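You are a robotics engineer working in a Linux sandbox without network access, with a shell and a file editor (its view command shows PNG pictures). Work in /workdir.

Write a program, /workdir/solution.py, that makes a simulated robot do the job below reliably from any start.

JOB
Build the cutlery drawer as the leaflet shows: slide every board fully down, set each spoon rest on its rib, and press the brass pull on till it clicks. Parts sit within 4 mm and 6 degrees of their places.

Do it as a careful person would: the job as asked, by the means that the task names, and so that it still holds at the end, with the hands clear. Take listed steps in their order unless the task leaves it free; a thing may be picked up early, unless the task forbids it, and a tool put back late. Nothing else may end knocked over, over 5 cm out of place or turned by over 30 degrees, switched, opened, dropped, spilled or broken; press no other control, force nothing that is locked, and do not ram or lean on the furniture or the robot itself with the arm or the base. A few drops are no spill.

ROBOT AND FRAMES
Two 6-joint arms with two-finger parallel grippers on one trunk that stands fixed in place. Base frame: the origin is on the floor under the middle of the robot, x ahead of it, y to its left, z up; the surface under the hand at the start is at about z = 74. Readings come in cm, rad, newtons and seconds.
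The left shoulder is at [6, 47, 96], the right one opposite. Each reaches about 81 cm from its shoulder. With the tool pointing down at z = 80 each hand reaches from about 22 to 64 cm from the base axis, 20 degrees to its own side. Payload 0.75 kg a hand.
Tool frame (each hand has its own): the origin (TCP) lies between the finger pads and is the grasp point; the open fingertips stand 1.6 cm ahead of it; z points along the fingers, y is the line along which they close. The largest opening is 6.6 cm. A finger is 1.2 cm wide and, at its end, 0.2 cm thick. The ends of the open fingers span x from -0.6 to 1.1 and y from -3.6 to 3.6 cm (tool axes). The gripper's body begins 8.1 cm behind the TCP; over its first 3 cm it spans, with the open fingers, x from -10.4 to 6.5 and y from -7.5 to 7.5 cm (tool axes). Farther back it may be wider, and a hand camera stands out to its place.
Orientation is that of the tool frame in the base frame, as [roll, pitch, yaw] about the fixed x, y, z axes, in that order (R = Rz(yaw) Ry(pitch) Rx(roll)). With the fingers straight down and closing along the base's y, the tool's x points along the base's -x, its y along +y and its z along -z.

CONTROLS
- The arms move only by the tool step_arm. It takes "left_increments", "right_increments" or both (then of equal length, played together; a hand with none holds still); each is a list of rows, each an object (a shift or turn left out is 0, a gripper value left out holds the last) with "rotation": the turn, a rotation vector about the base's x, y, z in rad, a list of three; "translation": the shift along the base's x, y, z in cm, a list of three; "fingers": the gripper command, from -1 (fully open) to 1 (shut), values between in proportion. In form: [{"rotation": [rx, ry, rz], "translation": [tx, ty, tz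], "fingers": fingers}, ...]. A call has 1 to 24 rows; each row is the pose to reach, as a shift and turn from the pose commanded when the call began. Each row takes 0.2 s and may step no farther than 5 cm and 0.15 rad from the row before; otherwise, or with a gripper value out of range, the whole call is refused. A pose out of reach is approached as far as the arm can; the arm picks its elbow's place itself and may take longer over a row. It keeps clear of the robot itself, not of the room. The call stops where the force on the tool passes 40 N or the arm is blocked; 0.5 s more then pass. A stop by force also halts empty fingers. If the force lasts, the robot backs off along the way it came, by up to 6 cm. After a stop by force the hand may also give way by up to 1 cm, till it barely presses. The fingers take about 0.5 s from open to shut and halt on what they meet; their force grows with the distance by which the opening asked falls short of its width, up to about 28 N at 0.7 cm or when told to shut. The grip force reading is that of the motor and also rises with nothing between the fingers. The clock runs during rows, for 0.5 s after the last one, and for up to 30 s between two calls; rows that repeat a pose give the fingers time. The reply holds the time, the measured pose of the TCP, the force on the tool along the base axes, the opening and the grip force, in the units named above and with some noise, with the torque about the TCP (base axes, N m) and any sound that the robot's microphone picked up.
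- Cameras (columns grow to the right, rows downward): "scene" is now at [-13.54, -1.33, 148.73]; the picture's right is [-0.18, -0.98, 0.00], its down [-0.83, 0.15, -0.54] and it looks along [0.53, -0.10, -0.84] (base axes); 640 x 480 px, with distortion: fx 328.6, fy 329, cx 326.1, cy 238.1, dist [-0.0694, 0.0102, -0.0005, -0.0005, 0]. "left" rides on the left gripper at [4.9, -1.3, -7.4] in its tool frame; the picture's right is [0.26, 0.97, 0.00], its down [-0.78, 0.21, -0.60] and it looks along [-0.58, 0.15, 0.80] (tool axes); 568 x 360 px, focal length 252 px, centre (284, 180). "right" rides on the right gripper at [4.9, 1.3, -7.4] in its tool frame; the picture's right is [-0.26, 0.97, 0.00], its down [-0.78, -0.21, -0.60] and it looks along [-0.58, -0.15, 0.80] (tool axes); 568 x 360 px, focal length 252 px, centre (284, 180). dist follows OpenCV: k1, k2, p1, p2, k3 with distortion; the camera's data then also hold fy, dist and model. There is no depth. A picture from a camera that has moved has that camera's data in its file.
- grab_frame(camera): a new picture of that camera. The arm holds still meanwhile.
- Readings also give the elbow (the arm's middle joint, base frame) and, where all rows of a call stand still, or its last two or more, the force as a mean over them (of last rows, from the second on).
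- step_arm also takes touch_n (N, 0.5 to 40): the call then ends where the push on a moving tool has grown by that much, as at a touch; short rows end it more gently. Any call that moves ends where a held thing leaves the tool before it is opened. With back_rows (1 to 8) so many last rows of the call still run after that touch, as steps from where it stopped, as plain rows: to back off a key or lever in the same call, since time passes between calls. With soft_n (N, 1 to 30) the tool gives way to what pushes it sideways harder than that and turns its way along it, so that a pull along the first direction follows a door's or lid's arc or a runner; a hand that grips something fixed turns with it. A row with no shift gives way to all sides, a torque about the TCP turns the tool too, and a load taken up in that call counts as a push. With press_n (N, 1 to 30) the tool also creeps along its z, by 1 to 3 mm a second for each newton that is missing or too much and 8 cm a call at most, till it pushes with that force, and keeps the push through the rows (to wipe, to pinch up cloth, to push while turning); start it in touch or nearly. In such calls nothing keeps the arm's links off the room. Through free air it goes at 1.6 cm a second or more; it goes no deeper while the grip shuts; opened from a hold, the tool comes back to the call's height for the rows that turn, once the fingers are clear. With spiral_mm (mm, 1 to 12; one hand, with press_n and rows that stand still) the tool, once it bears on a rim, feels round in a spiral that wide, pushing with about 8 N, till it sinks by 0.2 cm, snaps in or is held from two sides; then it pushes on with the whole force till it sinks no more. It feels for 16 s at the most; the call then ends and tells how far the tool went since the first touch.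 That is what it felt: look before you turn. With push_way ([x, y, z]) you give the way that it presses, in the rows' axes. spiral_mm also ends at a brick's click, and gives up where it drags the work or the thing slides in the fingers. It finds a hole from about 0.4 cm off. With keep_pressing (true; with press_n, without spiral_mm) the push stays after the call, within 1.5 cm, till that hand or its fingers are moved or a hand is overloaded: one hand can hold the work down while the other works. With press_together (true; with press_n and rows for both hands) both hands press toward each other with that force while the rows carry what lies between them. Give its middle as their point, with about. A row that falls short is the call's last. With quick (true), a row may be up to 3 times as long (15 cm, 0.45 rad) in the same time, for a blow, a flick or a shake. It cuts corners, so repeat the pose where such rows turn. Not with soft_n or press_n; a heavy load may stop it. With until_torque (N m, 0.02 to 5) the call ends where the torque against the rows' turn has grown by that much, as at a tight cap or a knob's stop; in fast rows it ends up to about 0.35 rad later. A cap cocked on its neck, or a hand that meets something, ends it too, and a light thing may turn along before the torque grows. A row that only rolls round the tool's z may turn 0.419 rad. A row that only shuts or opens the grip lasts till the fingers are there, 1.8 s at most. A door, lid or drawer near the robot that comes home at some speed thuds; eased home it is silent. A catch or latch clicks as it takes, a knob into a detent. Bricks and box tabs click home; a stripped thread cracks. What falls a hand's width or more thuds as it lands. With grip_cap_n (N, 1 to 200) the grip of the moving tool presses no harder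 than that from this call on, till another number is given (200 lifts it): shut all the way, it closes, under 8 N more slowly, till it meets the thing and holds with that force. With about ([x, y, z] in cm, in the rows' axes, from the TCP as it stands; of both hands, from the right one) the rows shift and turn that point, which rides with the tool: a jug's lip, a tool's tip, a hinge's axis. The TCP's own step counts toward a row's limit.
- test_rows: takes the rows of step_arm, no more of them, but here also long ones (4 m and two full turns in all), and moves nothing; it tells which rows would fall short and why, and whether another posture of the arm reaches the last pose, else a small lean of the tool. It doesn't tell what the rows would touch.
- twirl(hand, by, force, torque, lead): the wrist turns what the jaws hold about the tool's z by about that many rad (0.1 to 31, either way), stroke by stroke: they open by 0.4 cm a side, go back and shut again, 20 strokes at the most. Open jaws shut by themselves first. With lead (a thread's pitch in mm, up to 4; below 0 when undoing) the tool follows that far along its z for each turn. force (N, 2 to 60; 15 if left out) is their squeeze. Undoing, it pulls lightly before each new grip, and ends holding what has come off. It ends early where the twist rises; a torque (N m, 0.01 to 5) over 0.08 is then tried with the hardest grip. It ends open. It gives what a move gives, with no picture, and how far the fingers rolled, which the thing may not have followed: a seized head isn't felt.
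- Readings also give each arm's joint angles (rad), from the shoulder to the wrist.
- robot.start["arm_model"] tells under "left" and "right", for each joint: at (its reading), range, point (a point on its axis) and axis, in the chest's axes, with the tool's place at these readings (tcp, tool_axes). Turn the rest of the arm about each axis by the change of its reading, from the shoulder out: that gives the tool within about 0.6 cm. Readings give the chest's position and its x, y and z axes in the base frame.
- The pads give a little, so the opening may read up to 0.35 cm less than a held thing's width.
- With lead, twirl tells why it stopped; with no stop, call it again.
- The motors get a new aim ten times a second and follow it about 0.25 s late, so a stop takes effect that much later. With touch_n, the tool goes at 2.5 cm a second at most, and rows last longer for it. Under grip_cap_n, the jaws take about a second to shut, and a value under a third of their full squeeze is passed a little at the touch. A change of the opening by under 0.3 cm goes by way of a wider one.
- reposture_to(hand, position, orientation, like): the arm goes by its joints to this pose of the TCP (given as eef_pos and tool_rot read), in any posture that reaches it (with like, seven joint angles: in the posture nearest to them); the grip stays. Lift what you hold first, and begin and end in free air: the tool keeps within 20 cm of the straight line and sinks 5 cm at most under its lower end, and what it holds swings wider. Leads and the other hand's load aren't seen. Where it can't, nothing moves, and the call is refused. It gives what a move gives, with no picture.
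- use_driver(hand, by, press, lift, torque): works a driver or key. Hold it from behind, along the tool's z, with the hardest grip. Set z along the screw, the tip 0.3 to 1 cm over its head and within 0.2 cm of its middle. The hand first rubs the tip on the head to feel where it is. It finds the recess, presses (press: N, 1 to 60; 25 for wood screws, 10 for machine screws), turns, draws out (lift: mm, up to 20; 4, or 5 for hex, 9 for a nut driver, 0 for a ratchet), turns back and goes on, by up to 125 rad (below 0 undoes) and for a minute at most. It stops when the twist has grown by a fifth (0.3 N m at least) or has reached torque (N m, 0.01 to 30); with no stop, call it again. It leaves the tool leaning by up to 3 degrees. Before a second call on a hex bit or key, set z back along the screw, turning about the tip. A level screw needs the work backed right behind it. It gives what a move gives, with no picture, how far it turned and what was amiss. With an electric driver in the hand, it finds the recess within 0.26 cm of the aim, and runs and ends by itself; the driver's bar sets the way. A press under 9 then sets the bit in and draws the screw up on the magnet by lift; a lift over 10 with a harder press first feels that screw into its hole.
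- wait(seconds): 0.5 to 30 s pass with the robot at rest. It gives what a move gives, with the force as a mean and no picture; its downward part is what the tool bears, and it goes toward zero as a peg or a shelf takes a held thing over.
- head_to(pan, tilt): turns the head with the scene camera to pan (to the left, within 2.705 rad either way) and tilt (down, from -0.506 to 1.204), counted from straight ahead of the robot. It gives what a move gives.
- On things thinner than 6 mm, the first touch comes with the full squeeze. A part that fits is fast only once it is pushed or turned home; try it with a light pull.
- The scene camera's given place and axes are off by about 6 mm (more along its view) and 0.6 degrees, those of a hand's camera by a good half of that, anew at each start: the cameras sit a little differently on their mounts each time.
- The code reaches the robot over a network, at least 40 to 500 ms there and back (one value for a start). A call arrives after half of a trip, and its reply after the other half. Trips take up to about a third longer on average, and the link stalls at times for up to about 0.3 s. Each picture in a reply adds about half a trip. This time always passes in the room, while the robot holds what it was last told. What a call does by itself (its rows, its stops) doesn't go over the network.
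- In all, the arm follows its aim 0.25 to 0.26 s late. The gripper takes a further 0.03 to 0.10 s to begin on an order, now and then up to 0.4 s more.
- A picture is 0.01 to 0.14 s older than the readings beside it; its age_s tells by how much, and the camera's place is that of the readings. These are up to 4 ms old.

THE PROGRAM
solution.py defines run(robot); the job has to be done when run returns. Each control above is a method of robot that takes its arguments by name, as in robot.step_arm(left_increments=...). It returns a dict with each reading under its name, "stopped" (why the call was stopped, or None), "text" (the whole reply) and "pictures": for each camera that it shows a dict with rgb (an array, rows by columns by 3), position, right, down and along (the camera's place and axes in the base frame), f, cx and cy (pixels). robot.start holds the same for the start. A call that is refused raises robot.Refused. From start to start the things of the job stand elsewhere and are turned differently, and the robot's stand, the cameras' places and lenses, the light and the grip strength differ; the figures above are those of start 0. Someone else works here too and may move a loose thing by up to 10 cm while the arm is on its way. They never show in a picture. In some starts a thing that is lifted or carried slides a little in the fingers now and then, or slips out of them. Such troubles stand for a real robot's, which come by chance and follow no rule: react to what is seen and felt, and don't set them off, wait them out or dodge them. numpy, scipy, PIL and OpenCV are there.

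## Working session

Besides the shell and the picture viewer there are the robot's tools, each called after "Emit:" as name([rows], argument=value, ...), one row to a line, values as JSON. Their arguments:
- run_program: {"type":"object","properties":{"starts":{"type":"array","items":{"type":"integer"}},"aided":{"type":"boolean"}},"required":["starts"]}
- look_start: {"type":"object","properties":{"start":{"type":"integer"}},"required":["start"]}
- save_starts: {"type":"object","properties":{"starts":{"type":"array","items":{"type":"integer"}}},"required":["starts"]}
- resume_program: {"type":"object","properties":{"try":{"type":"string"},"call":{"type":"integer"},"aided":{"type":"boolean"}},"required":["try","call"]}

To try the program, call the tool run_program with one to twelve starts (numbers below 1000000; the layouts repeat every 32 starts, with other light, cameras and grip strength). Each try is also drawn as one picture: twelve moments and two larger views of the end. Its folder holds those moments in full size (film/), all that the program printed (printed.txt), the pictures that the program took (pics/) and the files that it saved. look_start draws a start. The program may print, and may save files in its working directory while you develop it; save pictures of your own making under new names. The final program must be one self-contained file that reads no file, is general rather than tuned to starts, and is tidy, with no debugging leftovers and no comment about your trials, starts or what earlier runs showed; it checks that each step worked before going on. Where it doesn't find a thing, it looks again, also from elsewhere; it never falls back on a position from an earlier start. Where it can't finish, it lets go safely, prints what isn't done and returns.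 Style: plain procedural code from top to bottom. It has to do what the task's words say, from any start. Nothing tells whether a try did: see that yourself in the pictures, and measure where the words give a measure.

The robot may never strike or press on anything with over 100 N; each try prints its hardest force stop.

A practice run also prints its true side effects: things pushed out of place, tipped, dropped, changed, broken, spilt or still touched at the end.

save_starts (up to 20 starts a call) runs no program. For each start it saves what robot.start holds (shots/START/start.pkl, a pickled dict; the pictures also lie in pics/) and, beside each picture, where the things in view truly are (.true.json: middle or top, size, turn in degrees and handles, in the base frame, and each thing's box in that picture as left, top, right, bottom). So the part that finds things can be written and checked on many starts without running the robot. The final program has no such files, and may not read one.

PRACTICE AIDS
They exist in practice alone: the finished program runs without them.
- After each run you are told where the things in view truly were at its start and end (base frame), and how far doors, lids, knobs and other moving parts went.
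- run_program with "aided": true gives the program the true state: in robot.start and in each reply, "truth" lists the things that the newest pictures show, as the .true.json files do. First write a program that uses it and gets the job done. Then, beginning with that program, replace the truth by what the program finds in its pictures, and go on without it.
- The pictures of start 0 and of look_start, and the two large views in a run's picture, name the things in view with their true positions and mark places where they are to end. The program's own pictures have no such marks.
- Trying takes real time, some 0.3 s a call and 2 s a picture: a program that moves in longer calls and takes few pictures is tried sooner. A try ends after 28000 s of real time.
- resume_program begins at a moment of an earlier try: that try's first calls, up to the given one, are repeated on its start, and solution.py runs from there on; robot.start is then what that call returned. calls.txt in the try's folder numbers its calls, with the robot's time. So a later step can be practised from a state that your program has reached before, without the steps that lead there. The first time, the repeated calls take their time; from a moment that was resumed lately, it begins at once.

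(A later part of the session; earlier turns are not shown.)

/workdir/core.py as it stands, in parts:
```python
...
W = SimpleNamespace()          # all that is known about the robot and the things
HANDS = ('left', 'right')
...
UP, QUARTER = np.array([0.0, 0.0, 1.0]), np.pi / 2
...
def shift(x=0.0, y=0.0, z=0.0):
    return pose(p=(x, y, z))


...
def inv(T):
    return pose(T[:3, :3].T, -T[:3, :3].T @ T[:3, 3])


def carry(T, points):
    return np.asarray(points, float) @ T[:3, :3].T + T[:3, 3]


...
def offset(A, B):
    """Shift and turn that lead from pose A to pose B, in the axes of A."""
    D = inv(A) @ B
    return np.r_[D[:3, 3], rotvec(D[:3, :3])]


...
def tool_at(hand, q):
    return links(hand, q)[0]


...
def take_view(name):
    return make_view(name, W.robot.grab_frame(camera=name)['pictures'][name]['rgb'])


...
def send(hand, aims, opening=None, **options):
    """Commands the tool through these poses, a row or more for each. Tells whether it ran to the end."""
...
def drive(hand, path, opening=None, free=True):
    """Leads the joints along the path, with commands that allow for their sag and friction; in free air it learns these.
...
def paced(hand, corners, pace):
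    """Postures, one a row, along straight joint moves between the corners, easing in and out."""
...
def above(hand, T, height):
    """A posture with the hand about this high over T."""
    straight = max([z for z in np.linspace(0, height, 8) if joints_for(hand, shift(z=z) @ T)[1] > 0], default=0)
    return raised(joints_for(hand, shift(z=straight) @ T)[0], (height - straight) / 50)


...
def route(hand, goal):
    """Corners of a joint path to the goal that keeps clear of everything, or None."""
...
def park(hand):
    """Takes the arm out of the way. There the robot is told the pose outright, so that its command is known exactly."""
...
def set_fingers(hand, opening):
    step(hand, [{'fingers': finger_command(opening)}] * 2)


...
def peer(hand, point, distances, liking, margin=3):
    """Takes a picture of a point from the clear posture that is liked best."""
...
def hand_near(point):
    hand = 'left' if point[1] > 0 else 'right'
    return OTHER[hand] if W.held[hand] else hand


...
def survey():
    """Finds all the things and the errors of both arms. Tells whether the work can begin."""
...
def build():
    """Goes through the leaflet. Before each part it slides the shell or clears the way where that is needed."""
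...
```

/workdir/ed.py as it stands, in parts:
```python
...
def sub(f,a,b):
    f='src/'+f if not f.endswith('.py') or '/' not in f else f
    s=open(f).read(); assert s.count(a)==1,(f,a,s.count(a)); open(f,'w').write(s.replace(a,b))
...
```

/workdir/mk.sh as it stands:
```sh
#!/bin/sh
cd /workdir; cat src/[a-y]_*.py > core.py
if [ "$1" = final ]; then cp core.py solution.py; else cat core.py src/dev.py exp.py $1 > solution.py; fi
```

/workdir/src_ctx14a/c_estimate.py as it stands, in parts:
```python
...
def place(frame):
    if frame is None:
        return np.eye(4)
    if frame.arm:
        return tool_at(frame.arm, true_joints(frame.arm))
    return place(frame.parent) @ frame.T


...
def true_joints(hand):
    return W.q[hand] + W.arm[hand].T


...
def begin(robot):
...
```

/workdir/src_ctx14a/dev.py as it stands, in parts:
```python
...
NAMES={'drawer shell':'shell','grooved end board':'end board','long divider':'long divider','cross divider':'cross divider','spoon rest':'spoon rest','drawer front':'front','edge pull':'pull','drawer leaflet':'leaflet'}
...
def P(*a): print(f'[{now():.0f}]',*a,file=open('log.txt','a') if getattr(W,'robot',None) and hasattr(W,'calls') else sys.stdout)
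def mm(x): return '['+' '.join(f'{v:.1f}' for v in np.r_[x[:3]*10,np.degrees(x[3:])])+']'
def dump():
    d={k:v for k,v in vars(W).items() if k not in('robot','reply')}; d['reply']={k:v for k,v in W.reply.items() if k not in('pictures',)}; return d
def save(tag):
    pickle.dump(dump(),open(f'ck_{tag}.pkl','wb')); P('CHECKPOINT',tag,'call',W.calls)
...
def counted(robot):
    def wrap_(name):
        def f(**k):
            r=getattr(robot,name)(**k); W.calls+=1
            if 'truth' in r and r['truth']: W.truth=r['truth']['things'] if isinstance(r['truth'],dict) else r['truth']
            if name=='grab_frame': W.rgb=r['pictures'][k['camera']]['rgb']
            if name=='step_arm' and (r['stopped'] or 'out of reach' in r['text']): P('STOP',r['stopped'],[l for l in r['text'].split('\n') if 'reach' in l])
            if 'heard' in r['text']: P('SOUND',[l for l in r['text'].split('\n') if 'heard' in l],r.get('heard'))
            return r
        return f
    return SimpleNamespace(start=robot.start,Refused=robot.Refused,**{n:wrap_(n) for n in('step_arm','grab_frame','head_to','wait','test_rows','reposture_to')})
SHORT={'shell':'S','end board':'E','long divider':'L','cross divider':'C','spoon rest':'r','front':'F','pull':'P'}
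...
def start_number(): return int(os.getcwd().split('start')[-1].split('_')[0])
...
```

```bash
cd /workdir; python - <<'E'
from ed import *
sub('dev.py',"""if name=='step_arm' and (r['stopped'] or 'out of reach' in r['text']): P('STOP',r['stopped'],[l for l in r['text'].split('\\n') if 'reach' in l])""",
"""if name=='step_arm' and (r['stopped'] or 'out of reach' in r['text']):
                h=[x for x in HANDS if x+'_increments' in k][0]
                P('STOP',r['stopped'],[l for l in r['text'].split('\\n') if 'reach' in l],'of',len(k[h+'_increments']),'<'.join(f.name for f in traceback.extract_stack()[::-1][1:12] if f.name!='g'),r[h+'_force'],r[h+'_joint angles'],r[h+'_eef_pos'])
                if r['stopped']: W.last=(k,{a:b for a,b in r.items() if a!='pictures'}); save(f'stop{W.calls}')""")
E
cat > exp_board.py <<'E'


def part_state(tag,F):
    t=W.true_drop()
    P('PART',tag,F.kind,'est',carry(place(F),F.shape.middle).round(1),'tilt',round(np.degrees(np.arccos(place(F)[2,2].clip(-1,1)))),F.sure,F in W.things,'true',t and (t['centre'],t['tilt'],t['yaw']))
def true_drop():
    F=W.dropped; L=[t for t in W.truth if NAMES.get(t['name'])==F.kind]
    for o in W.things:
        if o.kind==F.kind and o is not F and L:
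            t=min(L,key=lambda t:np.linalg.norm(carry(place(o),o.shape.middle)-t['centre']))
            if np.linalg.norm(carry(place(o),o.shape.middle)-t['centre'])<2: L.remove(t)
    return L[0] if L else None
class Enough(Exception): pass
_bring,_take_stock=bring,take_stock
def drop_bring(way):
    h,part=way.hand,way.part; n=sum(t.seat is not None for t in W.things)
    if W.dropped is part: P('GOT',part.kind,'handed' if way.handed else '',mm(offset(way.grip,inv(part.T))),'real',int(time.time()-W.t0)); W.dropped=None; part.spared=True
    if n>=7 or time.time()-W.t0>1300 and not W.dropped: raise Enough()
    if n<start_number()//32%4 or getattr(part,'spared',False) or W.dropped: return _bring(way)
    W.setbacks=-1; W.dropped=part; W.drops+=1; W.fresh=True
    T=place(W.shell)@way.goal@shift(z=8)@inv(part.T); corners=route(h,above(h,T,4))
    path=paced(h,corners,0.75) if corners is not None else np.array([true_joints(h)]*20)
    k=min(np.random.default_rng().integers(1,6),len(path)-3)
    drive(h,path[:k])
    send(h,[tool_at(h,q-W.arm[h].T+W.friction[h][:,0]) for q in path[k:k+3]],W.width[h]+0.8); set_fingers(h,0)
    P('DROP',W.drops,part.kind,n,'rows',k,carry(place(part),part.shape.middle).round(1))
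    return False
def drop_stock():
    if W.dropped and W.fresh:
        W.fresh=False
        for h in HANDS: park(h)
        take_view('scene'); t=true_drop(); views=[('scene',dict(W.q),dict(W.opening),W.rgb)]; d=pickle.dumps(dump())
        if t and (t['tilt']>3 or t['centre'][2]>77.9):
            c=np.array(t['centre']); h=hand_near(c)
            for _ in range(3):
                if peer(h,c,np.array([15,22])+W.dropped.shape.radius,lambda q:W.random.normal(),7) is not None: views.append((h,dict(W.q),dict(W.opening),W.rgb))
        pickle.dump((d,t,views),open(f'drop{W.drops}.pkl','wb'))
    _take_stock()
    if W.dropped:
        F=W.dropped; take_view('scene'); t=true_drop(); W.stocks+=1
        P('PART',F.kind,'est',carry(place(F),F.shape.middle).round(1),'tilt',round(np.degrees(np.arccos(place(F)[2,2].clip(-1,1)))),F.sure,F in W.things,'true',t and (t['centre'],t['tilt'])); save(f'k{W.stocks}')
        if time.time()-W.t0>1700 or F not in W.things: raise Enough()
_full=run
def run(robot):
    if start_number()>2000: return _full(robot)
    globals().update(bring=drop_bring,take_stock=drop_stock)
    try:
        begin(robot); W.drops,W.dropped,W.stocks=0,None,0; survey()
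        try: build(); P('GAVE UP')
        except Enough: pass
    except Exception: P('CRASH',traceback.format_exc()); save('crash')
E
./mk.sh exp_board.py; cat src/c_estimate.py | sed -n 85,143p; python -c "import solution"
```

```text
def constrain(frame, reference, T, sigma, upright=False):
    """Takes in that the frame lies at T in the reference, within sigma along its own or (upright) the base's axes."""
    axes = np.kron(np.eye(2), place(frame)[:3, :3] if upright else np.eye(3))
    J = axes @ twist_in(frame, reference)
    gain = np.linalg.solve(J @ W.cov @ J.T + np.diag(np.square(sigma)), J @ W.cov).T
    W.cov = W.cov - gain @ J @ W.cov
    correct(gain @ axes @ offset(place_in(frame, reference), T))


def read(reply):
    """Takes in the readings of a reply. What the joints' offsets don't explain of a hand's pose fades as it moves."""
    W.reply = reply
    W.clicks += any(sound in str(reply.get('heard')) for sound in ('snap', 'click'))
    for hand in HANDS:
        roll, pitch, yaw = reply[hand + '_tool_rot']
        T = pose(rot_z(yaw) @ rot_y(pitch) @ rot_x(roll), reply[hand + '_eef_pos'])
        q = joints_near(hand, T, np.delete(reply[hand + '_joint angles'], 2))
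        moved = np.linalg.norm(q - W.q.get(hand, q))
        fade(W.hand[hand], np.eye(4), np.exp(-moved / 0.5 - min(moved, 0.02)), SLACK)
        W.q[hand], W.opening[hand] = q, max(reply[hand + '_gripper_width'], 0.0)


def camera_pose(picture):
    left, _, right = np.linalg.svd(np.array([picture['right'], picture['down'], picture['along']], float).T)
    return pose(left @ right, picture['position'])


def begin(robot):
    start = robot.start
    vars(W).clear()
    vars(W).update(robot=robot, cov=np.zeros((0, 0)), frames=[], things=[], missing=[], q={}, opening={}, arm={}, hand={},
                   camera={}, lens={}, held={}, width={}, clicks=0, setbacks=0, aim={}, friction={}, friction_cov={},
                   failed={hand: [] for hand in HANDS}, mismatches=dict.fromkeys(start['pictures'], 0),
                   random=np.random.default_rng(0))
    for hand in HANDS:
        W.arm[hand] = add_frame(None, np.zeros(6), JOINT_OFFSETS)
        W.arm[hand].arm = hand
        W.hand[hand] = add_frame(W.arm[hand], np.eye(4), SLACK)
        W.held[hand], W.friction[hand] = None, np.stack([np.zeros(6), DEAD_BAND], 1)
        W.friction_cov[hand] = np.array([np.diag([0.01, 0.35 * band]) ** 2 for band in DEAD_BAND])
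    read(start)
    for hand in HANDS:
        W.aim[hand] = tool_at(hand, W.q[hand])
        mount = inv(W.aim[hand]) @ camera_pose(start['pictures'][hand])
        W.camera[hand] = add_frame(W.hand[hand], mount, spread(0.25, 0.3))
    W.camera['scene'] = add_frame(None, camera_pose(start['pictures']['scene']), SCENE_MOUNT)
    for name, picture in start['pictures'].items():
        K = np.array([[picture['f'], 0, picture['cx'] - 0.5], [0, picture.get('fy', picture['f']), picture['cy'] - 0.5],
                      [0, 0, 1.0]])
        W.lens[name] = SimpleNamespace(K=K, size=picture['rgb'].shape[1::-1], dist=picture.get('dist'), tone=None)


JOINT_OFFSETS = np.array([24, 22, 28, 50, 45, 45]) / 1000
SLACK, SCENE_MOUNT = spread(0.14, 0.4), spread((0.6, 0.6, 1.0), 0.6)
```

```bash
cd /workdir && ls && cat mk.sh && cat exp_board.py && cat exp.py && cat src/dev.py && wc -l src/*.py && df -h . | tail -1
```

```text
__pycache__
an.py
cal.json
cal.pkl
cal.py
cal2.json
cal2.py
cal2_out.json
calf.py
core.py
d39.pkl
e1.py
ed.py
ex.py
exp.py
exp_board.py
final_b.py
fk.py
geo.py
kin.py
lk.py
mk.sh
mont.py
o1.txt
o2.txt
pics
plot.py
runs
sh.sh
shots
sim.py
simrun
solution.py
src
src_ctx10
src_ctx11
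src_ctx12a
src_ctx12b
src_ctx13a
src_ctx14a
src_ctx4
src_ctx5
src_ctx6
src_ctx7
src_ctx8
src_ctx9
src_ctx9b
start0
t1.py
t10.py
t11.py
t12.py
t13.py
t14.py
t2.py
t3.py
t4.py
t5.py
t6.py
t7.py
t8.py
t9.py
tf.py
tf2.py
tf3.py
tf4.py
tf5.py
v
vis.py
#!/bin/sh
cd /workdir; cat src/[a-y]_*.py > core.py
if [ "$1" = final ]; then cp core.py solution.py; else cat core.py src/dev.py exp.py $1 > solution.py; fi


def part_state(tag,F):
    t=W.true_drop()
    P('PART',tag,F.kind,'est',carry(place(F),F.shape.middle).round(1),'tilt',round(np.degrees(np.arccos(place(F)[2,2].clip(-1,1)))),F.sure,F in W.things,'true',t and (t['centre'],t['tilt'],t['yaw']))
def true_drop():
    F=W.dropped; L=[t for t in W.truth if NAMES.get(t['name'])==F.kind]
    for o in W.things:
        if o.kind==F.kind and o is not F and L:
            t=min(L,key=lambda t:np.linalg.norm(carry(place(o),o.shape.middle)-t['centre']))
            if np.linalg.norm(carry(place(o),o.shape.middle)-t['centre'])<2: L.remove(t)
    return L[0] if L else None
class Enough(Exception): pass
_bring,_take_stock=bring,take_stock
def drop_bring(way):
    h,part=way.hand,way.part; n=sum(t.seat is not None for t in W.things)
    if W.dropped is part: P('GOT',part.kind,'handed' if way.handed else '',mm(offset(way.grip,inv(part.T))),'real',int(time.time()-W.t0)); W.dropped=None; part.spared=True
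    if n>=7 or time.time()-W.t0>1300 and not W.dropped: raise Enough()
    if n<start_number()//32%4 or getattr(part,'spared',False) or W.dropped: return _bring(way)
    W.setbacks=-1; W.dropped=part; W.drops+=1; W.fresh=True
    T=place(W.shell)@way.goal@shift(z=8)@inv(part.T); corners=route(h,above(h,T,4))
    path=paced(h,corners,0.75) if corners is not None else np.array([true_joints(h)]*20)
    k=min(np.random.default_rng().integers(1,6),len(path)-3)
    drive(h,path[:k])
    send(h,[tool_at(h,q-W.arm[h].T+W.friction[h][:,0]) for q in path[k:k+3]],W.width[h]+0.8); set_fingers(h,0)
    P('DROP',W.drops,part.kind,n,'rows',k,carry(place(part),part.shape.middle).round(1))
    return False
def drop_stock():
    if W.dropped and W.fresh:
        W.fresh=False
        for h in HANDS: park(h)
        take_view('scene'); t=true_drop(); views=[('scene',dict(W.q),dict(W.opening),W.rgb)]; d=pickle.dumps(dump())
        if t and (t['tilt']>3 or t['centre'][2]>77.9):
            c=np.array(t['centre']); h=hand_near(c)
            for _ in range(3):
                if peer(h,c,np.array([15,22])+W.dropped.shape.radius,lambda q:W.random.normal(),7) is not None: views.append((h,dict(W.q),dict(W.opening),W.rgb))
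        pickle.dump((d,t,views),open(f'drop{W.drops}.pkl','wb'))
    _take_stock()
    if W.dropped:
        F=W.dropped; take_view('scene'); t=true_drop(); W.stocks+=1
        P('PART',F.kind,'est',carry(place(F),F.shape.middle).round(1),'tilt',round(np.degrees(np.arccos(place(F)[2,2].clip(-1,1)))),F.sure,F in W.things,'true',t and (t['centre'],t['tilt'])); save(f'k{W.stocks}')
        if time.time()-W.t0>1700 or F not in W.things: raise Enough()
_full=run
def run(robot):
    if start_number()>2000: return _full(robot)
    globals().update(bring=drop_bring,take_stock=drop_stock)
    try:
        begin(robot); W.drops,W.dropped,W.stocks=0,None,0; survey()
        try: build(); P('GAVE UP')
        except Enough: pass
    except Exception: P('CRASH',traceback.format_exc()); save('crash')
def report():
    s=start_number()
    P(' '.join(t.kind[:2]+' '+layout_err(t,s) for t in W.things if t.kind in ('shell','front','pull','spoon rest')))
    P('missing',[t.kind for t in W.missing],'edge',W.table_edge,'offs',[(W.arm[h].T*1000).round(0) for h in HANDS])
_survey,_fit_part,_sits,_begin,_slide,_run=survey,fit_part,sits,begin,slide_shell,run
def begin(robot):
    _begin(robot); W.calls=0; W.robot=counted(robot); W.t0=time.time()
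def survey():
    ok=_survey(); report(); save('s'); return ok
def fit_part(way):
    P('WAY',way.part.kind,way.hand,way.seat,way.grip[:3,2:].T.ravel(),f'{way.value:.1f}','real',int(time.time()-W.t0)); W.way=way
    ok=_fit_part(way); save(str(sum(t.seat is not None for t in W.things))+('' if ok else f'f{W.setbacks}')); return ok
def sits(way):
    ok=_sits(way); P('SITS',ok,mm(misfit(way)),f'{way.part.share or 0:.2f}',true_in_shell(way.part) if hasattr(W,'truth') else ''); return ok
def slide_shell(path):
    ok=_slide(path); P('SHELL',place(W.shell)[:2,3].round(0),round(np.degrees(yaw_of(place(W.shell)))),'goal',path[-1][:2,3].round(0),round(np.degrees(yaw_of(path[-1])))); return ok
def run(robot):
    try: _run(robot)
    except Exception: P('CRASH',traceback.format_exc()); save('crash')
    P('END',[(k,s) for k,s,_ in open_jobs()])


# ================================================================== DEV
import pickle, time, json, os, sys, traceback
np.set_printoptions(precision=2,suppress=True,linewidth=170)
def overlay(view,wanted=None,scale=2,gap=3):
    view.T=place(W.camera[view.name]); im=cv2.resize(np.clip(view.image[:,:,::-1],0,255).astype(np.uint8),None,fx=scale,fy=scale,interpolation=cv2.INTER_CUBIC)
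    S=edge_samples(view,bodies(),wanted or (W.things+([W.hand[view.name]] if view.name in HANDS else [])),gap)
    if len(S.uv):
        ok=attraction(*edge_profiles(view,S,3),1.3)[0][:,6]>0.25
        for (u,v),o in zip(S.uv,ok): cv2.circle(im,(int(round(((u+.5)*scale-.5)*16)),int(round(((v+.5)*scale-.5)*16))),9,(0,255,0) if o else (0,0,255),-1,cv2.LINE_AA,4)
    return im
NAMES={'drawer shell':'shell','grooved end board':'end board','long divider':'long divider','cross divider':'cross divider','spoon rest':'spoon rest','drawer front':'front','edge pull':'pull','drawer leaflet':'leaflet'}
def truth_pose(t):
    k=NAMES[t['name']]; yaw=np.radians(t['yaw']); sh=SHAPES[k]; c=t['centre']
    if k in('end board','cross divider','spoon rest','front','pull'): yaw+=np.pi/2
    if k=='leaflet': return pose(rot_z(yaw)@LEAFLET_LEAN[:3,:3],c)@shift(z=-14.85)
    return pose(rot_z(yaw),c)@shift(*-sh.middle)
def layout_truth(s):
    th={}
    for c in ['scene','left','right']:
        for t in json.load(open(f'/workdir/shots/{s%32}/pics/000_{c}.true.json'))['things']: th[(t['name'],tuple(t['centre']))]=t
    return [t for t in th.values() if t['name'] in NAMES]
def add_thing(kind,parent,T,sigma):
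    t=new_thing(kind); put(t,parent,T,sigma,upright=True); W.things.append(t); return t
def things_from_truth(s):
    T=layout_truth(s); x=[t for t in T if t['name']=='long divider'][0]['centre'][0]
    for t in T: add_thing(NAMES[t['name']],None,truth_pose(t),spread((.3,.3,.03),(.3,.3,1.5)))
    for k,p in (('left rack',(x,28.5)),('right rack',(x+3,-34.2))): add_thing(k,None,flat(*p,0),spread((.3,.3,.03),(.1,.1,1)))
    W.shell=[t for t in W.things if t.kind=='shell'][0]; W.table_edge=x-20
def now(): return W.reply['time_s']
def P(*a): print(f'[{now():.0f}]',*a,file=open('log.txt','a') if getattr(W,'robot',None) and hasattr(W,'calls') else sys.stdout)
def mm(x): return '['+' '.join(f'{v:.1f}' for v in np.r_[x[:3]*10,np.degrees(x[3:])])+']'
def dump():
    d={k:v for k,v in vars(W).items() if k not in('robot','reply')}; d['reply']={k:v for k,v in W.reply.items() if k not in('pictures',)}; return d
def save(tag):
    pickle.dump(dump(),open(f'ck_{tag}.pkl','wb')); P('CHECKPOINT',tag,'call',W.calls)
def load(f,robot=None):
    vars(W).clear(); vars(W).update(pickle.load(open(f,'rb'))); W.robot=robot and counted(robot)
    W.things=[t for t in W.things if t.kind!='stand']; W.missing=[t for t in W.missing if t.kind!='stand']
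    for t in W.things: t.shape=SHAPES[t.kind]
    vars(W).setdefault('failed',{h:[] for h in HANDS}); vars(W).setdefault('mismatches',dict(left=0,right=0,scene=0))
    for l in W.lens.values(): vars(l).setdefault('tone',(.2,.33))
    for t in W.frames:
        if t.kind: vars(t).setdefault('guess',None); vars(t).setdefault('lead',0)
def counted(robot):
    def wrap_(name):
        def f(**k):
            r=getattr(robot,name)(**k); W.calls+=1
            if 'truth' in r and r['truth']: W.truth=r['truth']['things'] if isinstance(r['truth'],dict) else r['truth']
            if name=='grab_frame': W.rgb=r['pictures'][k['camera']]['rgb']
            if name=='step_arm' and (r['stopped'] or 'out of reach' in r['text']):
                h=[x for x in HANDS if x+'_increments' in k][0]
                P('STOP',r['stopped'],[l for l in r['text'].split('\n') if 'reach' in l],'of',len(k[h+'_increments']),'<'.join(f.name for f in traceback.extract_stack()[::-1][1:12] if f.name!='g'),r[h+'_force'],r[h+'_joint angles'],r[h+'_eef_pos'])
                if r['stopped']: W.last=(k,{a:b for a,b in r.items() if a!='pictures'}); save(f'stop{W.calls}')
            if 'heard' in r['text']: P('SOUND',[l for l in r['text'].split('\n') if 'heard' in l],r.get('heard'))
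            return r
        return f
    return SimpleNamespace(start=robot.start,Refused=robot.Refused,**{n:wrap_(n) for n in('step_arm','grab_frame','head_to','wait','test_rows','reposture_to')})
SHORT={'shell':'S','end board':'E','long divider':'L','cross divider':'C','spoon rest':'r','front':'F','pull':'P'}
_match=match
def match(view,wanted):
    if hasattr(W,'calls'):
        d=dump(); d['things_wanted']=wanted; d['camera_name']=view.name
        for t in W.things: t.shape=None
        pickle.dump(d,open(f'look{W.calls:04d}.pkl','wb'))
        for t in W.things: t.shape=SHAPES[t.kind]
    lost=_match(view,wanted)
    if hasattr(W,'calls'):
        P(f'  look#{W.calls}',view.name,' '.join(f'{SHORT.get(t.kind,t.kind)}{t.share*100:.0f}' for t in wanted if t.share is not None),'' if lost else 'REJECT')
    return lost
def relook(f):
    load(f); return make_view(W.camera_name,W.rgb),W.things_wanted
def true_of(thing):
    c=carry(place(thing),thing.shape.middle); L=[t for t in getattr(W,'truth',[]) if NAMES.get(t['name'])==thing.kind]
    return min(L,key=lambda t:np.linalg.norm(c-t['centre'])) if L else None
def true_err(thing):
    t=true_of(thing)
    return 'no truth' if t is None else f"err {(carry(place(thing),thing.shape.middle)-t['centre'])*10} yaw {np.degrees(wrap(yaw_of(place(thing))-yaw_of(truth_pose(t)))):.1f} tilt {t['tilt']}"
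def traced(name):
    f=globals()[name]
    def g(*a,**k):
        t=time.process_time(); r=f(*a,**k); P(name,*[x if isinstance(x,str) else getattr(x,'kind','') for x in a],'->',r if isinstance(r,(bool,np.bool_,int,np.integer,str)) or r is None else type(r).__name__,f'cpu {time.process_time()-t:.1f}'); return r
    globals()[name]=g
def start_number(): return int(os.getcwd().split('start')[-1].split('_')[0])
def dev_begin(robot):
    begin(robot); W.calls=0; W.robot=counted(robot)
def state(tag,way):
    part=way.part; h=part.shape.high[0]; e=(carry(inv(seat_pose(way))@place(part),[(-h,0,0),(h,0,0)])-[(-h,0,0),(h,0,0)])*10
    o=offset(inv(way.grip),place_in(part,W.hand[way.hand]))
    P(tag,f'x {misfit(way)[0]*10:.1f} y {e[0,1]:.1f} {e[1,1]:.1f} z {e[0,2]:.1f} {e[1,2]:.1f} roll {np.degrees(misfit(way)[3]):.1f} inhand {np.degrees(o[4]):.1f} sh {part.share or 0:.2f}',W.reply[way.hand+'_force'])
_gauge=gauge
def gauge(way,*a,**k):
    _gauge(way,*a,**k); state(' '+sys._getframe(1).f_code.co_name+'<'+sys._getframe(2).f_code.co_name[:9],way)
def true_in_shell(thing):
    t,s=true_of(thing),true_of(W.shell)
    return 'no truth' if t is None or s is None else f"true in shell {carry(inv(truth_pose(s)),t['centre'])} tilt {t['tilt']} est {carry(place_in(thing,W.shell),thing.shape.middle)}"
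for n in ('pick','slide_shell','better_shell_path','bring','enter','put_in','leave','set_down','inspect','hunt','find_again','calibrate_arm','press','way_aside','poke','make_room','make_sure','empty','regrip','hand_over','meeting','clear_the_way','set_aside'): traced(n)
def layout_err(thing,s):
    L=[truth_pose(t) for t in layout_truth(s) if NAMES[t['name']]==thing.kind]; T=place(thing)
    if not L: return '-'
    U=min(L,key=lambda U:np.linalg.norm((U-T)[:2,3])); a=np.degrees(wrap(yaw_of(T)-yaw_of(U)))
    if thing.kind=='spoon rest': a=(a+90)%180-90
    return '%.0f,%.0f,%.0f,%.0f°'%(*(T-U)[:3,3]*10,a)
_find=find
def find(thing,view,*a,**k):
    if hasattr(W,'calls') and view.name!='scene': pickle.dump((dump(),view.name,thing,a,k),open(f'find{W.calls:04d}.pkl','wb'))
    r=_find(thing,view,*a,**k); P('  find',view.name,thing.kind,f'{thing.share:.2f}/{thing.lead:.2f}',r,place(thing)[:2,3].round(0),layout_err(thing,getattr(W,'layout',None) or start_number()) if r else ''); return r
_fit_afresh=fit_afresh
def fit_afresh(view,wanted,e):
    if hasattr(W,'calls') and W.calls: pickle.dump((dump(),view.name,wanted),open(f'fresh{W.calls:04d}.pkl','wb'))
    r=_fit_afresh(view,wanted,e); P('  afresh',view.name,r,(W.arm[view.name].T*1000).round(0),W.q[view.name][3].round(1)); return r

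def doubt(frame, reference):
    """Standard deviations of the frame's pose as seen from the reference, in its own axes."""
    J = twist_in(frame, reference)
    return np.sqrt(np.diag(J @ W.cov @ J.T))


   175 src/a_geometry.py
   160 src/b_shapes.py
   143 src/c_estimate.py
   291 src/d_vision.py
   119 src/dev.py
   104 src/e_track.py
   193 src/e_yfind.py
   244 src/f_motion.py
   449 src/g_plan.py
   246 src/h_skills.py
   328 src/i_seat.py
   176 src/j_survey.py
   149 src/y_run.py
  2777 total
/dev/vda        252G  1.9G   80G   3% /
```

```bash
cd /workdir && ./mk.sh exp_board.py && python -c "import solution" && ls runs | tail -20
```

```text
042_start325
042_start327
042_start329
042_start330
042_start333
042_start338
042_start346
042_start349
043_start2056
043_start2059
043_start2061
043_start2063
043_start2068
043_start2069
043_start2070
043_start2072
043_start2076
043_start2077
043_start2078
043_start2079
```

Emit:
run_program(starts=[2056,2072,355,390,425,460,370,405,440,475], aided=true)

```text
start 2056: the simulator could not run this start; take another

start 2072: the simulator could not run this start; take another

start 355: the program ran to its end; ended at 871 s after 321 calls; force stops 0; side effects: none; picture: runs/044_start355/film.png
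truly, at the start (base frame, cm): drawer shell middle [35.9, -2.8, 77.5], turned -94.0 degrees; grooved end board middle [39.5, 36.5, 77.6], turned -90.0 degrees; grooved end board middle [39.5, 32.5, 77.6], turned -90.0 degrees; long divider middle [39.5, 28.5, 77.0], turned 0.0 degrees; long divider middle [39.5, 24.7, 77.0], turned 0.0 degrees; long divider middle [39.5, 20.9, 77.0], turned 0.0 degrees; cross divider middle [42.5, -30.0, 77.0], turned -90.0 degrees; cross divider middle [42.5, -33.8, 77.0], turned -90.0 degrees; spoon rest middle [28.3, -51.6, 75.3], turned 5.0 degrees; spoon rest middle [55.9, -19.4, 75.3], turned -50.0 degrees; spoon rest middle [40.1, -46.4, 75.3], turned 164.0 degrees; spoon rest middle [53.9, -50.6, 75.3], turned -123.0 degrees; drawer front middle [64.0, -42.7, 78.2], turned -4.0 degrees; edge pull middle [57.6, -26.9, 74.8], turned -15.0 degrees; drawer leaflet middle [74.0, 2.9, 87.3], turned -90.0 degrees
truly, at the end (base frame, cm): drawer shell middle [34.1, -6.2, 77.5], turned -85.0 degrees; grooved end board middle [32.6, 9.8, 78.0], turned -85.0 degrees; grooved end board middle [35.4, -21.3, 78.0], turned 95.0 degrees; long divider middle [28.6, -6.3, 77.3], turned -85.0 degrees; long divider middle [37.2, 23.0, 77.3], turned 0.0 degrees; long divider middle [39.5, 20.7, 77.0], turned 0.0 degrees; cross divider middle [42.5, -30.0, 77.0], turned -90.0 degrees; cross divider middle [42.5, -33.8, 77.0], turned -90.0 degrees; spoon rest middle [28.3, -51.6, 75.3], turned 5.0 degrees; spoon rest middle [55.9, -19.4, 75.3], turned -50.0 degrees; spoon rest middle [40.1, -46.4, 75.3], turned 164.0 degrees; spoon rest middle [53.9, -50.6, 75.3], turned -123.0 degrees; drawer front middle [64.0, -42.7, 78.2], turned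 -4.0 degrees; edge pull middle [57.6, -26.9, 74.8], turned -15.0 degrees

start 390: the program ran to its end; ended at 1587 s after 759 calls; force stops 0; side effects: none; picture: runs/044_start390/film.png
truly, at the start (base frame, cm): drawer shell middle [40.7, 2.2, 77.5], turned -172.0 degrees; grooved end board middle [39.5, 36.5, 77.6], turned -90.0 degrees; grooved end board middle [39.5, 32.5, 77.6], turned -90.0 degrees; long divider middle [39.5, 28.5, 77.0], turned 0.0 degrees; long divider middle [39.5, 24.7, 77.0], turned 0.0 degrees; long divider middle [39.5, 20.9, 77.0], turned 0.0 degrees; cross divider middle [42.5, -30.0, 77.0], turned -90.0 degrees; cross divider middle [42.5, -33.8, 77.0], turned -90.0 degrees; spoon rest middle [52.1, -44.0, 75.3], turned -125.0 degrees; spoon rest middle [30.8, -17.4, 75.3], turned -114.0 degrees; spoon rest middle [43.3, -51.7, 75.3], turned -172.0 degrees; spoon rest middle [62.6, -41.9, 75.3], turned -134.0 degrees; drawer front middle [42.5, -38.5, 78.8], turned -90.0 degrees; edge pull middle [47.5, -21.5, 74.8], turned 104.0 degrees
truly, at the end (base frame, cm): drawer shell middle [34.6, -4.9, 77.5], turned -81.0 degrees; grooved end board middle [32.2, 10.8, 77.9], turned -81.0 degrees; grooved end board middle [36.8, -19.9, 77.9], turned 99.0 degrees; long divider middle [39.9, -3.7, 77.3], turned -81.0 degrees; long divider middle [29.2, -5.4, 77.3], turned -81.0 degrees; long divider middle [34.5, -4.6, 77.3], turned -81.0 degrees; cross divider middle [41.7, -24.4, 74.3], turned 91.0 degrees; cross divider middle [35.1, -8.7, 77.3], turned -81.0 degrees; spoon rest middle [50.8, -48.1, 75.3], turned -119.0 degrees; spoon rest middle [33.7, -54.0, 75.3], turned -179.0 degrees; spoon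 rest middle [43.0, -55.8, 75.3], turned 166.0 degrees; spoon rest middle [34.5, -46.5, 75.3], turned 91.0 degrees; drawer front middle [42.5, -38.5, 78.8], turned -90.0 degrees; edge pull middle [58.0, -55.6, 74.8], turned 16.0 degrees

start 425: the program ran to its end; ended at 1369 s after 575 calls; force stops 0; side effects: cutlery cross0 is still touched; picture: runs/044_start425/film.png
truly, at the start (base frame, cm): drawer shell middle [42.6, -2.9, 77.5], turned -115.0 degrees; grooved end board middle [39.5, 36.5, 77.6], turned -90.0 degrees; grooved end board middle [39.5, 32.5, 77.6], turned -90.0 degrees; long divider middle [39.5, 28.5, 77.0], turned 0.0 degrees; long divider middle [39.5, 24.7, 77.0], turned 0.0 degrees; long divider middle [39.5, 20.9, 77.0], turned 0.0 degrees; cross divider middle [42.5, -30.0, 77.0], turned -90.0 degrees; cross divider middle [42.5, -33.8, 77.0], turned -90.0 degrees; spoon rest middle [33.0, -55.6, 75.3], turned 45.0 degrees; spoon rest middle [36.1, -46.3, 75.3], turned -84.0 degrees; spoon rest middle [51.0, -43.2, 75.3], turned 70.0 degrees; spoon rest middle [49.1, -55.3, 75.3], turned 57.0 degrees; drawer front middle [42.5, -38.5, 78.8], turned -90.0 degrees; edge pull middle [28.9, -44.3, 74.8], turned 49.0 degrees; drawer leaflet middle [76.0, 1.0, 87.3], turned -95.0 degrees
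truly, at the end (base frame, cm): drawer shell middle [41.0, -3.2, 77.5], turned -37.0 degrees; grooved end board middle [28.1, 6.2, 77.9], turned -37.0 degrees; grooved end board middle [53.2, -12.2, 78.0], turned 143.0 degrees; long divider middle [44.0, 1.3, 77.3], turned -36.0 degrees; long divider middle [37.5, -7.4, 77.3], turned -36.0 degrees; long divider middle [40.6, -3.0, 77.3], turned -36.0 degrees; cross divider middle [42.5, -30.0, 81.9], turned -90.0 degrees; cross divider middle [42.5, -33.8, 77.0], turned -90.0 degrees; spoon rest middle [33.0, -55.6, 75.3], turned 45.0 degrees; spoon rest middle [36.1, -46.3, 75.3], turned -84.0 degrees; spoon rest middle [49.1, -55.3, 75.3], turned 57.0 degrees; drawer front middle [42.5, -38.5, 78.8], turned -90.0 degrees; edge pull middle [28.9, -44.3, 74.8], turned 49.0 degrees

start 460: the program ran to its end; ended at 1400 s after 660 calls; force stops 0; side effects: none; picture: runs/044_start460/film.png
truly, at the start (base frame, cm): drawer shell middle [45.7, -9.8, 77.5], turned -84.0 degrees; grooved end board middle [39.5, 36.5, 77.6], turned -90.0 degrees; grooved end board middle [39.5, 32.5, 77.6], turned -90.0 degrees; long divider middle [39.5, 28.5, 77.0], turned 0.0 degrees; long divider middle [39.5, 24.7, 77.0], turned 0.0 degrees; long divider middle [39.5, 20.9, 77.0], turned 0.0 degrees; cross divider middle [42.5, -30.0, 77.0], turned -90.0 degrees; cross divider middle [42.5, -33.8, 77.0], turned -90.0 degrees; spoon rest middle [30.6, -48.0, 75.3], turned 2.0 degrees; spoon rest middle [56.7, -45.6, 75.3], turned -20.0 degrees; spoon rest middle [29.9, -39.0, 75.3], turned 62.0 degrees; spoon rest middle [68.2, -30.1, 75.3], turned -164.0 degrees; drawer front middle [35.6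, -54.6, 78.2], turned -87.0 degrees; edge pull middle [27.1, -18.2, 74.8], turned -111.0 degrees
truly, at the end (base frame, cm): drawer shell middle [39.6, -2.7, 77.5], turned -48.0 degrees; grooved end board middle [28.8, 9.1, 78.0], turned -48.0 degrees; grooved end board middle [49.9, -13.8, 77.9], turned 132.0 degrees; long divider middle [39.4, -2.3, 77.3], turned -47.0 degrees; long divider middle [44.2, 19.1, 76.1], turned -36.0 degrees; long divider middle [35.4, -6.1, 77.3], turned -48.0 degrees; cross divider middle [42.5, -30.0, 77.0], turned -90.0 degrees; cross divider middle [42.5, -33.8, 77.0], turned -90.0 degrees; spoon rest middle [30.1, -45.2, 75.3], turned 16.0 degrees; spoon rest middle [57.8, -44.8, 75.3], turned 135.0 degrees; spoon rest middle [38.4, -47.2, 75.3], turned -104.0 degrees; spoon rest middle [49.4, -47.1, 75.3], turned 59.0 degrees; drawer front middle [35.6, -54.6, 78.2], turned -87.0 degrees; edge pull middle [57.0, -56.5, 74.8], turned 30.0 degrees

start 370: the program ran to its end; ended at 1603 s after 723 calls; force stops 0; side effects: none; picture: runs/044_start370/film.png
truly, at the start (base frame, cm): drawer shell middle [40.3, -3.5, 77.5], turned -95.0 degrees; grooved end board middle [39.5, 36.5, 77.6], turned -90.0 degrees; grooved end board middle [39.5, 32.5, 77.6], turned -90.0 degrees; long divider middle [39.5, 28.5, 77.0], turned 0.0 degrees; long divider middle [39.5, 24.7, 77.0], turned 0.0 degrees; long divider middle [39.5, 20.9, 77.0], turned 0.0 degrees; cross divider middle [42.5, -30.0, 77.0], turned -90.0 degrees; cross divider middle [42.5, -33.8, 77.0], turned -90.0 degrees; spoon rest middle [35.4, -49.1, 75.3], turned 175.0 degrees; spoon rest middle [63.2, -36.5, 75.3], turned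 -59.0 degrees; spoon rest middle [61.4, -25.5, 75.3], turned 102.0 degrees; spoon rest middle [42.9, -51.0, 75.3], turned 160.0 degrees; drawer front middle [42.5, -38.5, 78.8], turned -90.0 degrees; edge pull middle [26.2, -28.0, 75.0], turned 174.0 degrees
truly, at the end (base frame, cm): drawer shell middle [36.7, -4.9, 77.5], turned 107.0 degrees; grooved end board middle [41.4, -20.1, 77.9], turned 107.0 degrees; grooved end board middle [32.2, 9.6, 77.9], turned -73.0 degrees; long divider middle [42.1, -3.6, 77.3], turned 107.0 degrees; long divider middle [36.9, -5.2, 77.3], turned 107.0 degrees; long divider middle [31.7, -6.9, 77.3], turned 107.0 degrees; cross divider middle [42.7, -25.4, 75.5], turned 98.0 degrees; cross divider middle [35.7, -1.2, 77.3], turned 107.0 degrees; spoon rest middle [35.2, -49.7, 75.3], turned 165.0 degrees; spoon rest middle [27.7, -56.9, 75.3], turned 105.0 degrees; spoon rest middle [57.1, -53.0, 75.3], turned 120.0 degrees; spoon rest middle [47.3, -54.2, 75.3], turned 180.0 degrees; drawer front middle [42.5, -38.5, 78.8], turned -90.0 degrees; edge pull middle [52.4, -47.1, 74.7], turned -164.0 degrees

start 405: the program ran to its end; ended at 848 s after 284 calls; force stops 0; side effects: none; picture: runs/044_start405/film.png
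truly, at the start (base frame, cm): drawer shell middle [46.1, -2.1, 77.5], turned -96.0 degrees; grooved end board middle [39.5, 36.5, 77.6], turned -90.0 degrees; grooved end board middle [39.5, 32.5, 77.6], turned -90.0 degrees; long divider middle [39.5, 28.5, 77.0], turned 0.0 degrees; long divider middle [39.5, 24.7, 77.0], turned 0.0 degrees; long divider middle [39.5, 20.9, 77.0], turned 0.0 degrees; cross divider middle [42.5, -30.0, 77.0], turned -90.0 degrees; cross divider middle [42.5, -33.8, 77.0], turned -90.0 degrees; spoon rest middle [43.1, -49.5, 75.3], turned -153.0 degrees; spoon rest middle [59.0, -28.3, 75.3], turned 62.0 degrees; spoon rest middle [30.8, -51.1, 75.3], turned 94.0 degrees; spoon rest middle [39.7, -23.8, 75.3], turned -85.0 degrees; drawer front middle [42.5, -38.5, 78.8], turned -90.0 degrees; edge pull middle [25.5, -33.0, 75.8], turned -90.0 degrees
truly, at the end (base frame, cm): drawer shell middle [46.1, -2.1, 77.5], turned -96.0 degrees; grooved end board middle [40.6, 35.1, 79.0], turned -91.0 degrees; grooved end board middle [39.5, 32.5, 77.6], turned -90.0 degrees; long divider middle [39.5, 28.5, 77.0], turned 0.0 degrees; long divider middle [39.5, 24.7, 77.0], turned 0.0 degrees; long divider middle [39.5, 20.9, 77.0], turned 0.0 degrees; cross divider middle [42.5, -30.0, 77.0], turned -90.0 degrees; cross divider middle [42.5, -33.8, 77.0], turned -90.0 degrees; spoon rest middle [43.8, -49.2, 75.3], turned -75.0 degrees; spoon rest middle [51.3, -57.2, 75.3], turned -106.0 degrees; spoon rest middle [30.9, -48.0, 75.3], turned -90.0 degrees; spoon rest middle [56.1, -48.5, 75.3], turned 75.0 degrees; drawer front middle [42.5, -38.5, 78.8], turned -90.0 degrees; edge pull middle [37.2, -56.7, 74.8], turned -45.0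 degrees

start 440: the program ran to its end; ended at 1381 s after 677 calls; force stops 1, the hardest at 49 N; side effects: cutlery cross0 is still touched; picture: runs/044_start440/film.png
truly, at the start (base frame, cm): drawer shell middle [40.0, -0.1, 77.5], turned 6.0 degrees; grooved end board middle [39.5, 36.5, 77.6], turned -90.0 degrees; grooved end board middle [39.5, 32.5, 77.6], turned -90.0 degrees; long divider middle [39.5, 28.5, 77.0], turned 0.0 degrees; long divider middle [39.5, 24.7, 77.0], turned 0.0 degrees; long divider middle [39.5, 20.9, 77.0], turned 0.0 degrees; cross divider middle [42.5, -30.0, 77.0], turned -90.0 degrees; cross divider middle [42.5, -33.8, 77.0], turned -90.0 degrees; spoon rest middle [40.1, -56.7, 75.3], turned -51.0 degrees; spoon rest middle [53.1, -48.0, 75.3], turned -3.0 degrees; spoon rest middle [30.0, -55.5, 75.3], turned 57.0 degrees; spoon rest middle [44.4, -47.3, 75.3], turned 99.0 degrees; drawer front middle [42.5, -38.5, 78.8], turned -90.0 degrees; edge pull middle [35.6, -46.2, 74.8], turned 11.0 degrees; drawer leaflet middle [74.2, -4.1, 87.3], turned -81.0 degrees
truly, at the end (base frame, cm): drawer shell middle [39.2, -11.5, 77.5], turned -8.0 degrees; grooved end board middle [23.3, -9.1, 78.0], turned -8.0 degrees; grooved end board middle [54.2, -13.6, 78.0], turned 172.0 degrees; long divider middle [38.9, -11.4, 77.3], turned -8.0 degrees; long divider middle [39.6, -6.0, 77.3], turned -8.0 degrees; long divider middle [38.1, -16.8, 77.3], turned -8.0 degrees; cross divider middle [42.4, -29.9, 81.9], turned -90.0 degrees; cross divider middle [42.5, -33.8, 77.0], turned -90.0 degrees; spoon rest middle [40.1, -56.7, 75.3], turned -51.0 degrees; spoon rest middle [53.1, -48.0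, 75.3], turned -3.0 degrees; spoon rest middle [30.0, -55.5, 75.3], turned 57.0 degrees; spoon rest middle [44.4, -47.3, 75.3], turned 99.0 degrees; drawer front middle [42.5, -38.5, 78.8], turned -90.0 degrees; edge pull middle [35.6, -46.2, 74.8], turned 11.0 degrees; drawer leaflet middle [74.2, -4.1, 87.3], turned -81.0 degrees

start 475: the program ran to its end; ended at 1174 s after 605 calls; force stops 0; side effects: cutlery cross1 is still touched; picture: runs/044_start475/film.png
truly, at the start (base frame, cm): drawer shell middle [50.2, -3.8, 77.5], turned -92.0 degrees; grooved end board middle [49.5, 36.5, 77.6], turned -90.0 degrees; grooved end board middle [49.5, 32.5, 77.6], turned -90.0 degrees; long divider middle [49.5, 28.5, 77.0], turned 0.0 degrees; long divider middle [49.5, 24.7, 77.0], turned 0.0 degrees; long divider middle [49.5, 20.9, 77.0], turned 0.0 degrees; cross divider middle [52.5, -30.0, 77.0], turned -90.0 degrees; cross divider middle [52.5, -33.8, 77.0], turned -90.0 degrees; spoon rest middle [48.2, -53.3, 75.3], turned -92.0 degrees; spoon rest middle [58.6, -48.4, 75.3], turned -72.0 degrees; spoon rest middle [68.4, -21.7, 75.3], turned 16.0 degrees; spoon rest middle [69.0, -55.0, 75.3], turned -137.0 degrees; drawer front middle [52.5, -38.5, 78.8], turned -90.0 degrees; edge pull middle [37.7, -25.6, 74.8], turned -88.0 degrees
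truly, at the end (base frame, cm): drawer shell middle [40.7, -7.1, 77.5], turned -16.0 degrees; grooved end board middle [25.3, -2.8, 77.9], turned -16.0 degrees; grooved end board middle [55.3, -11.2, 77.9], turned 164.0 degrees; long divider middle [41.8, -1.8, 77.3], turned -16.0 degrees; long divider middle [38.9, -12.3, 77.3], turned -16.0 degrees; long divider middle [40.3, -7.0, 77.3], turned -16.0 degrees; cross divider middle [44.4, -8.2, 77.3], turned -16.0 degrees; cross divider middle [52.2, -33.9, 81.7], turned -90.0 degrees; spoon rest middle [48.2, -53.3, 75.3], turned -92.0 degrees; spoon rest middle [58.6, -48.4, 75.3], turned -72.0 degrees; spoon rest middle [68.4, -21.7, 75.3], turned 16.0 degrees; spoon rest middle [69.0, -55.0, 75.3], turned -137.0 degrees; drawer front middle [52.5, -38.5, 78.8], turned -90.0 degrees; edge pull middle [37.6, -25.6, 74.8], turned -88.0 degrees
```

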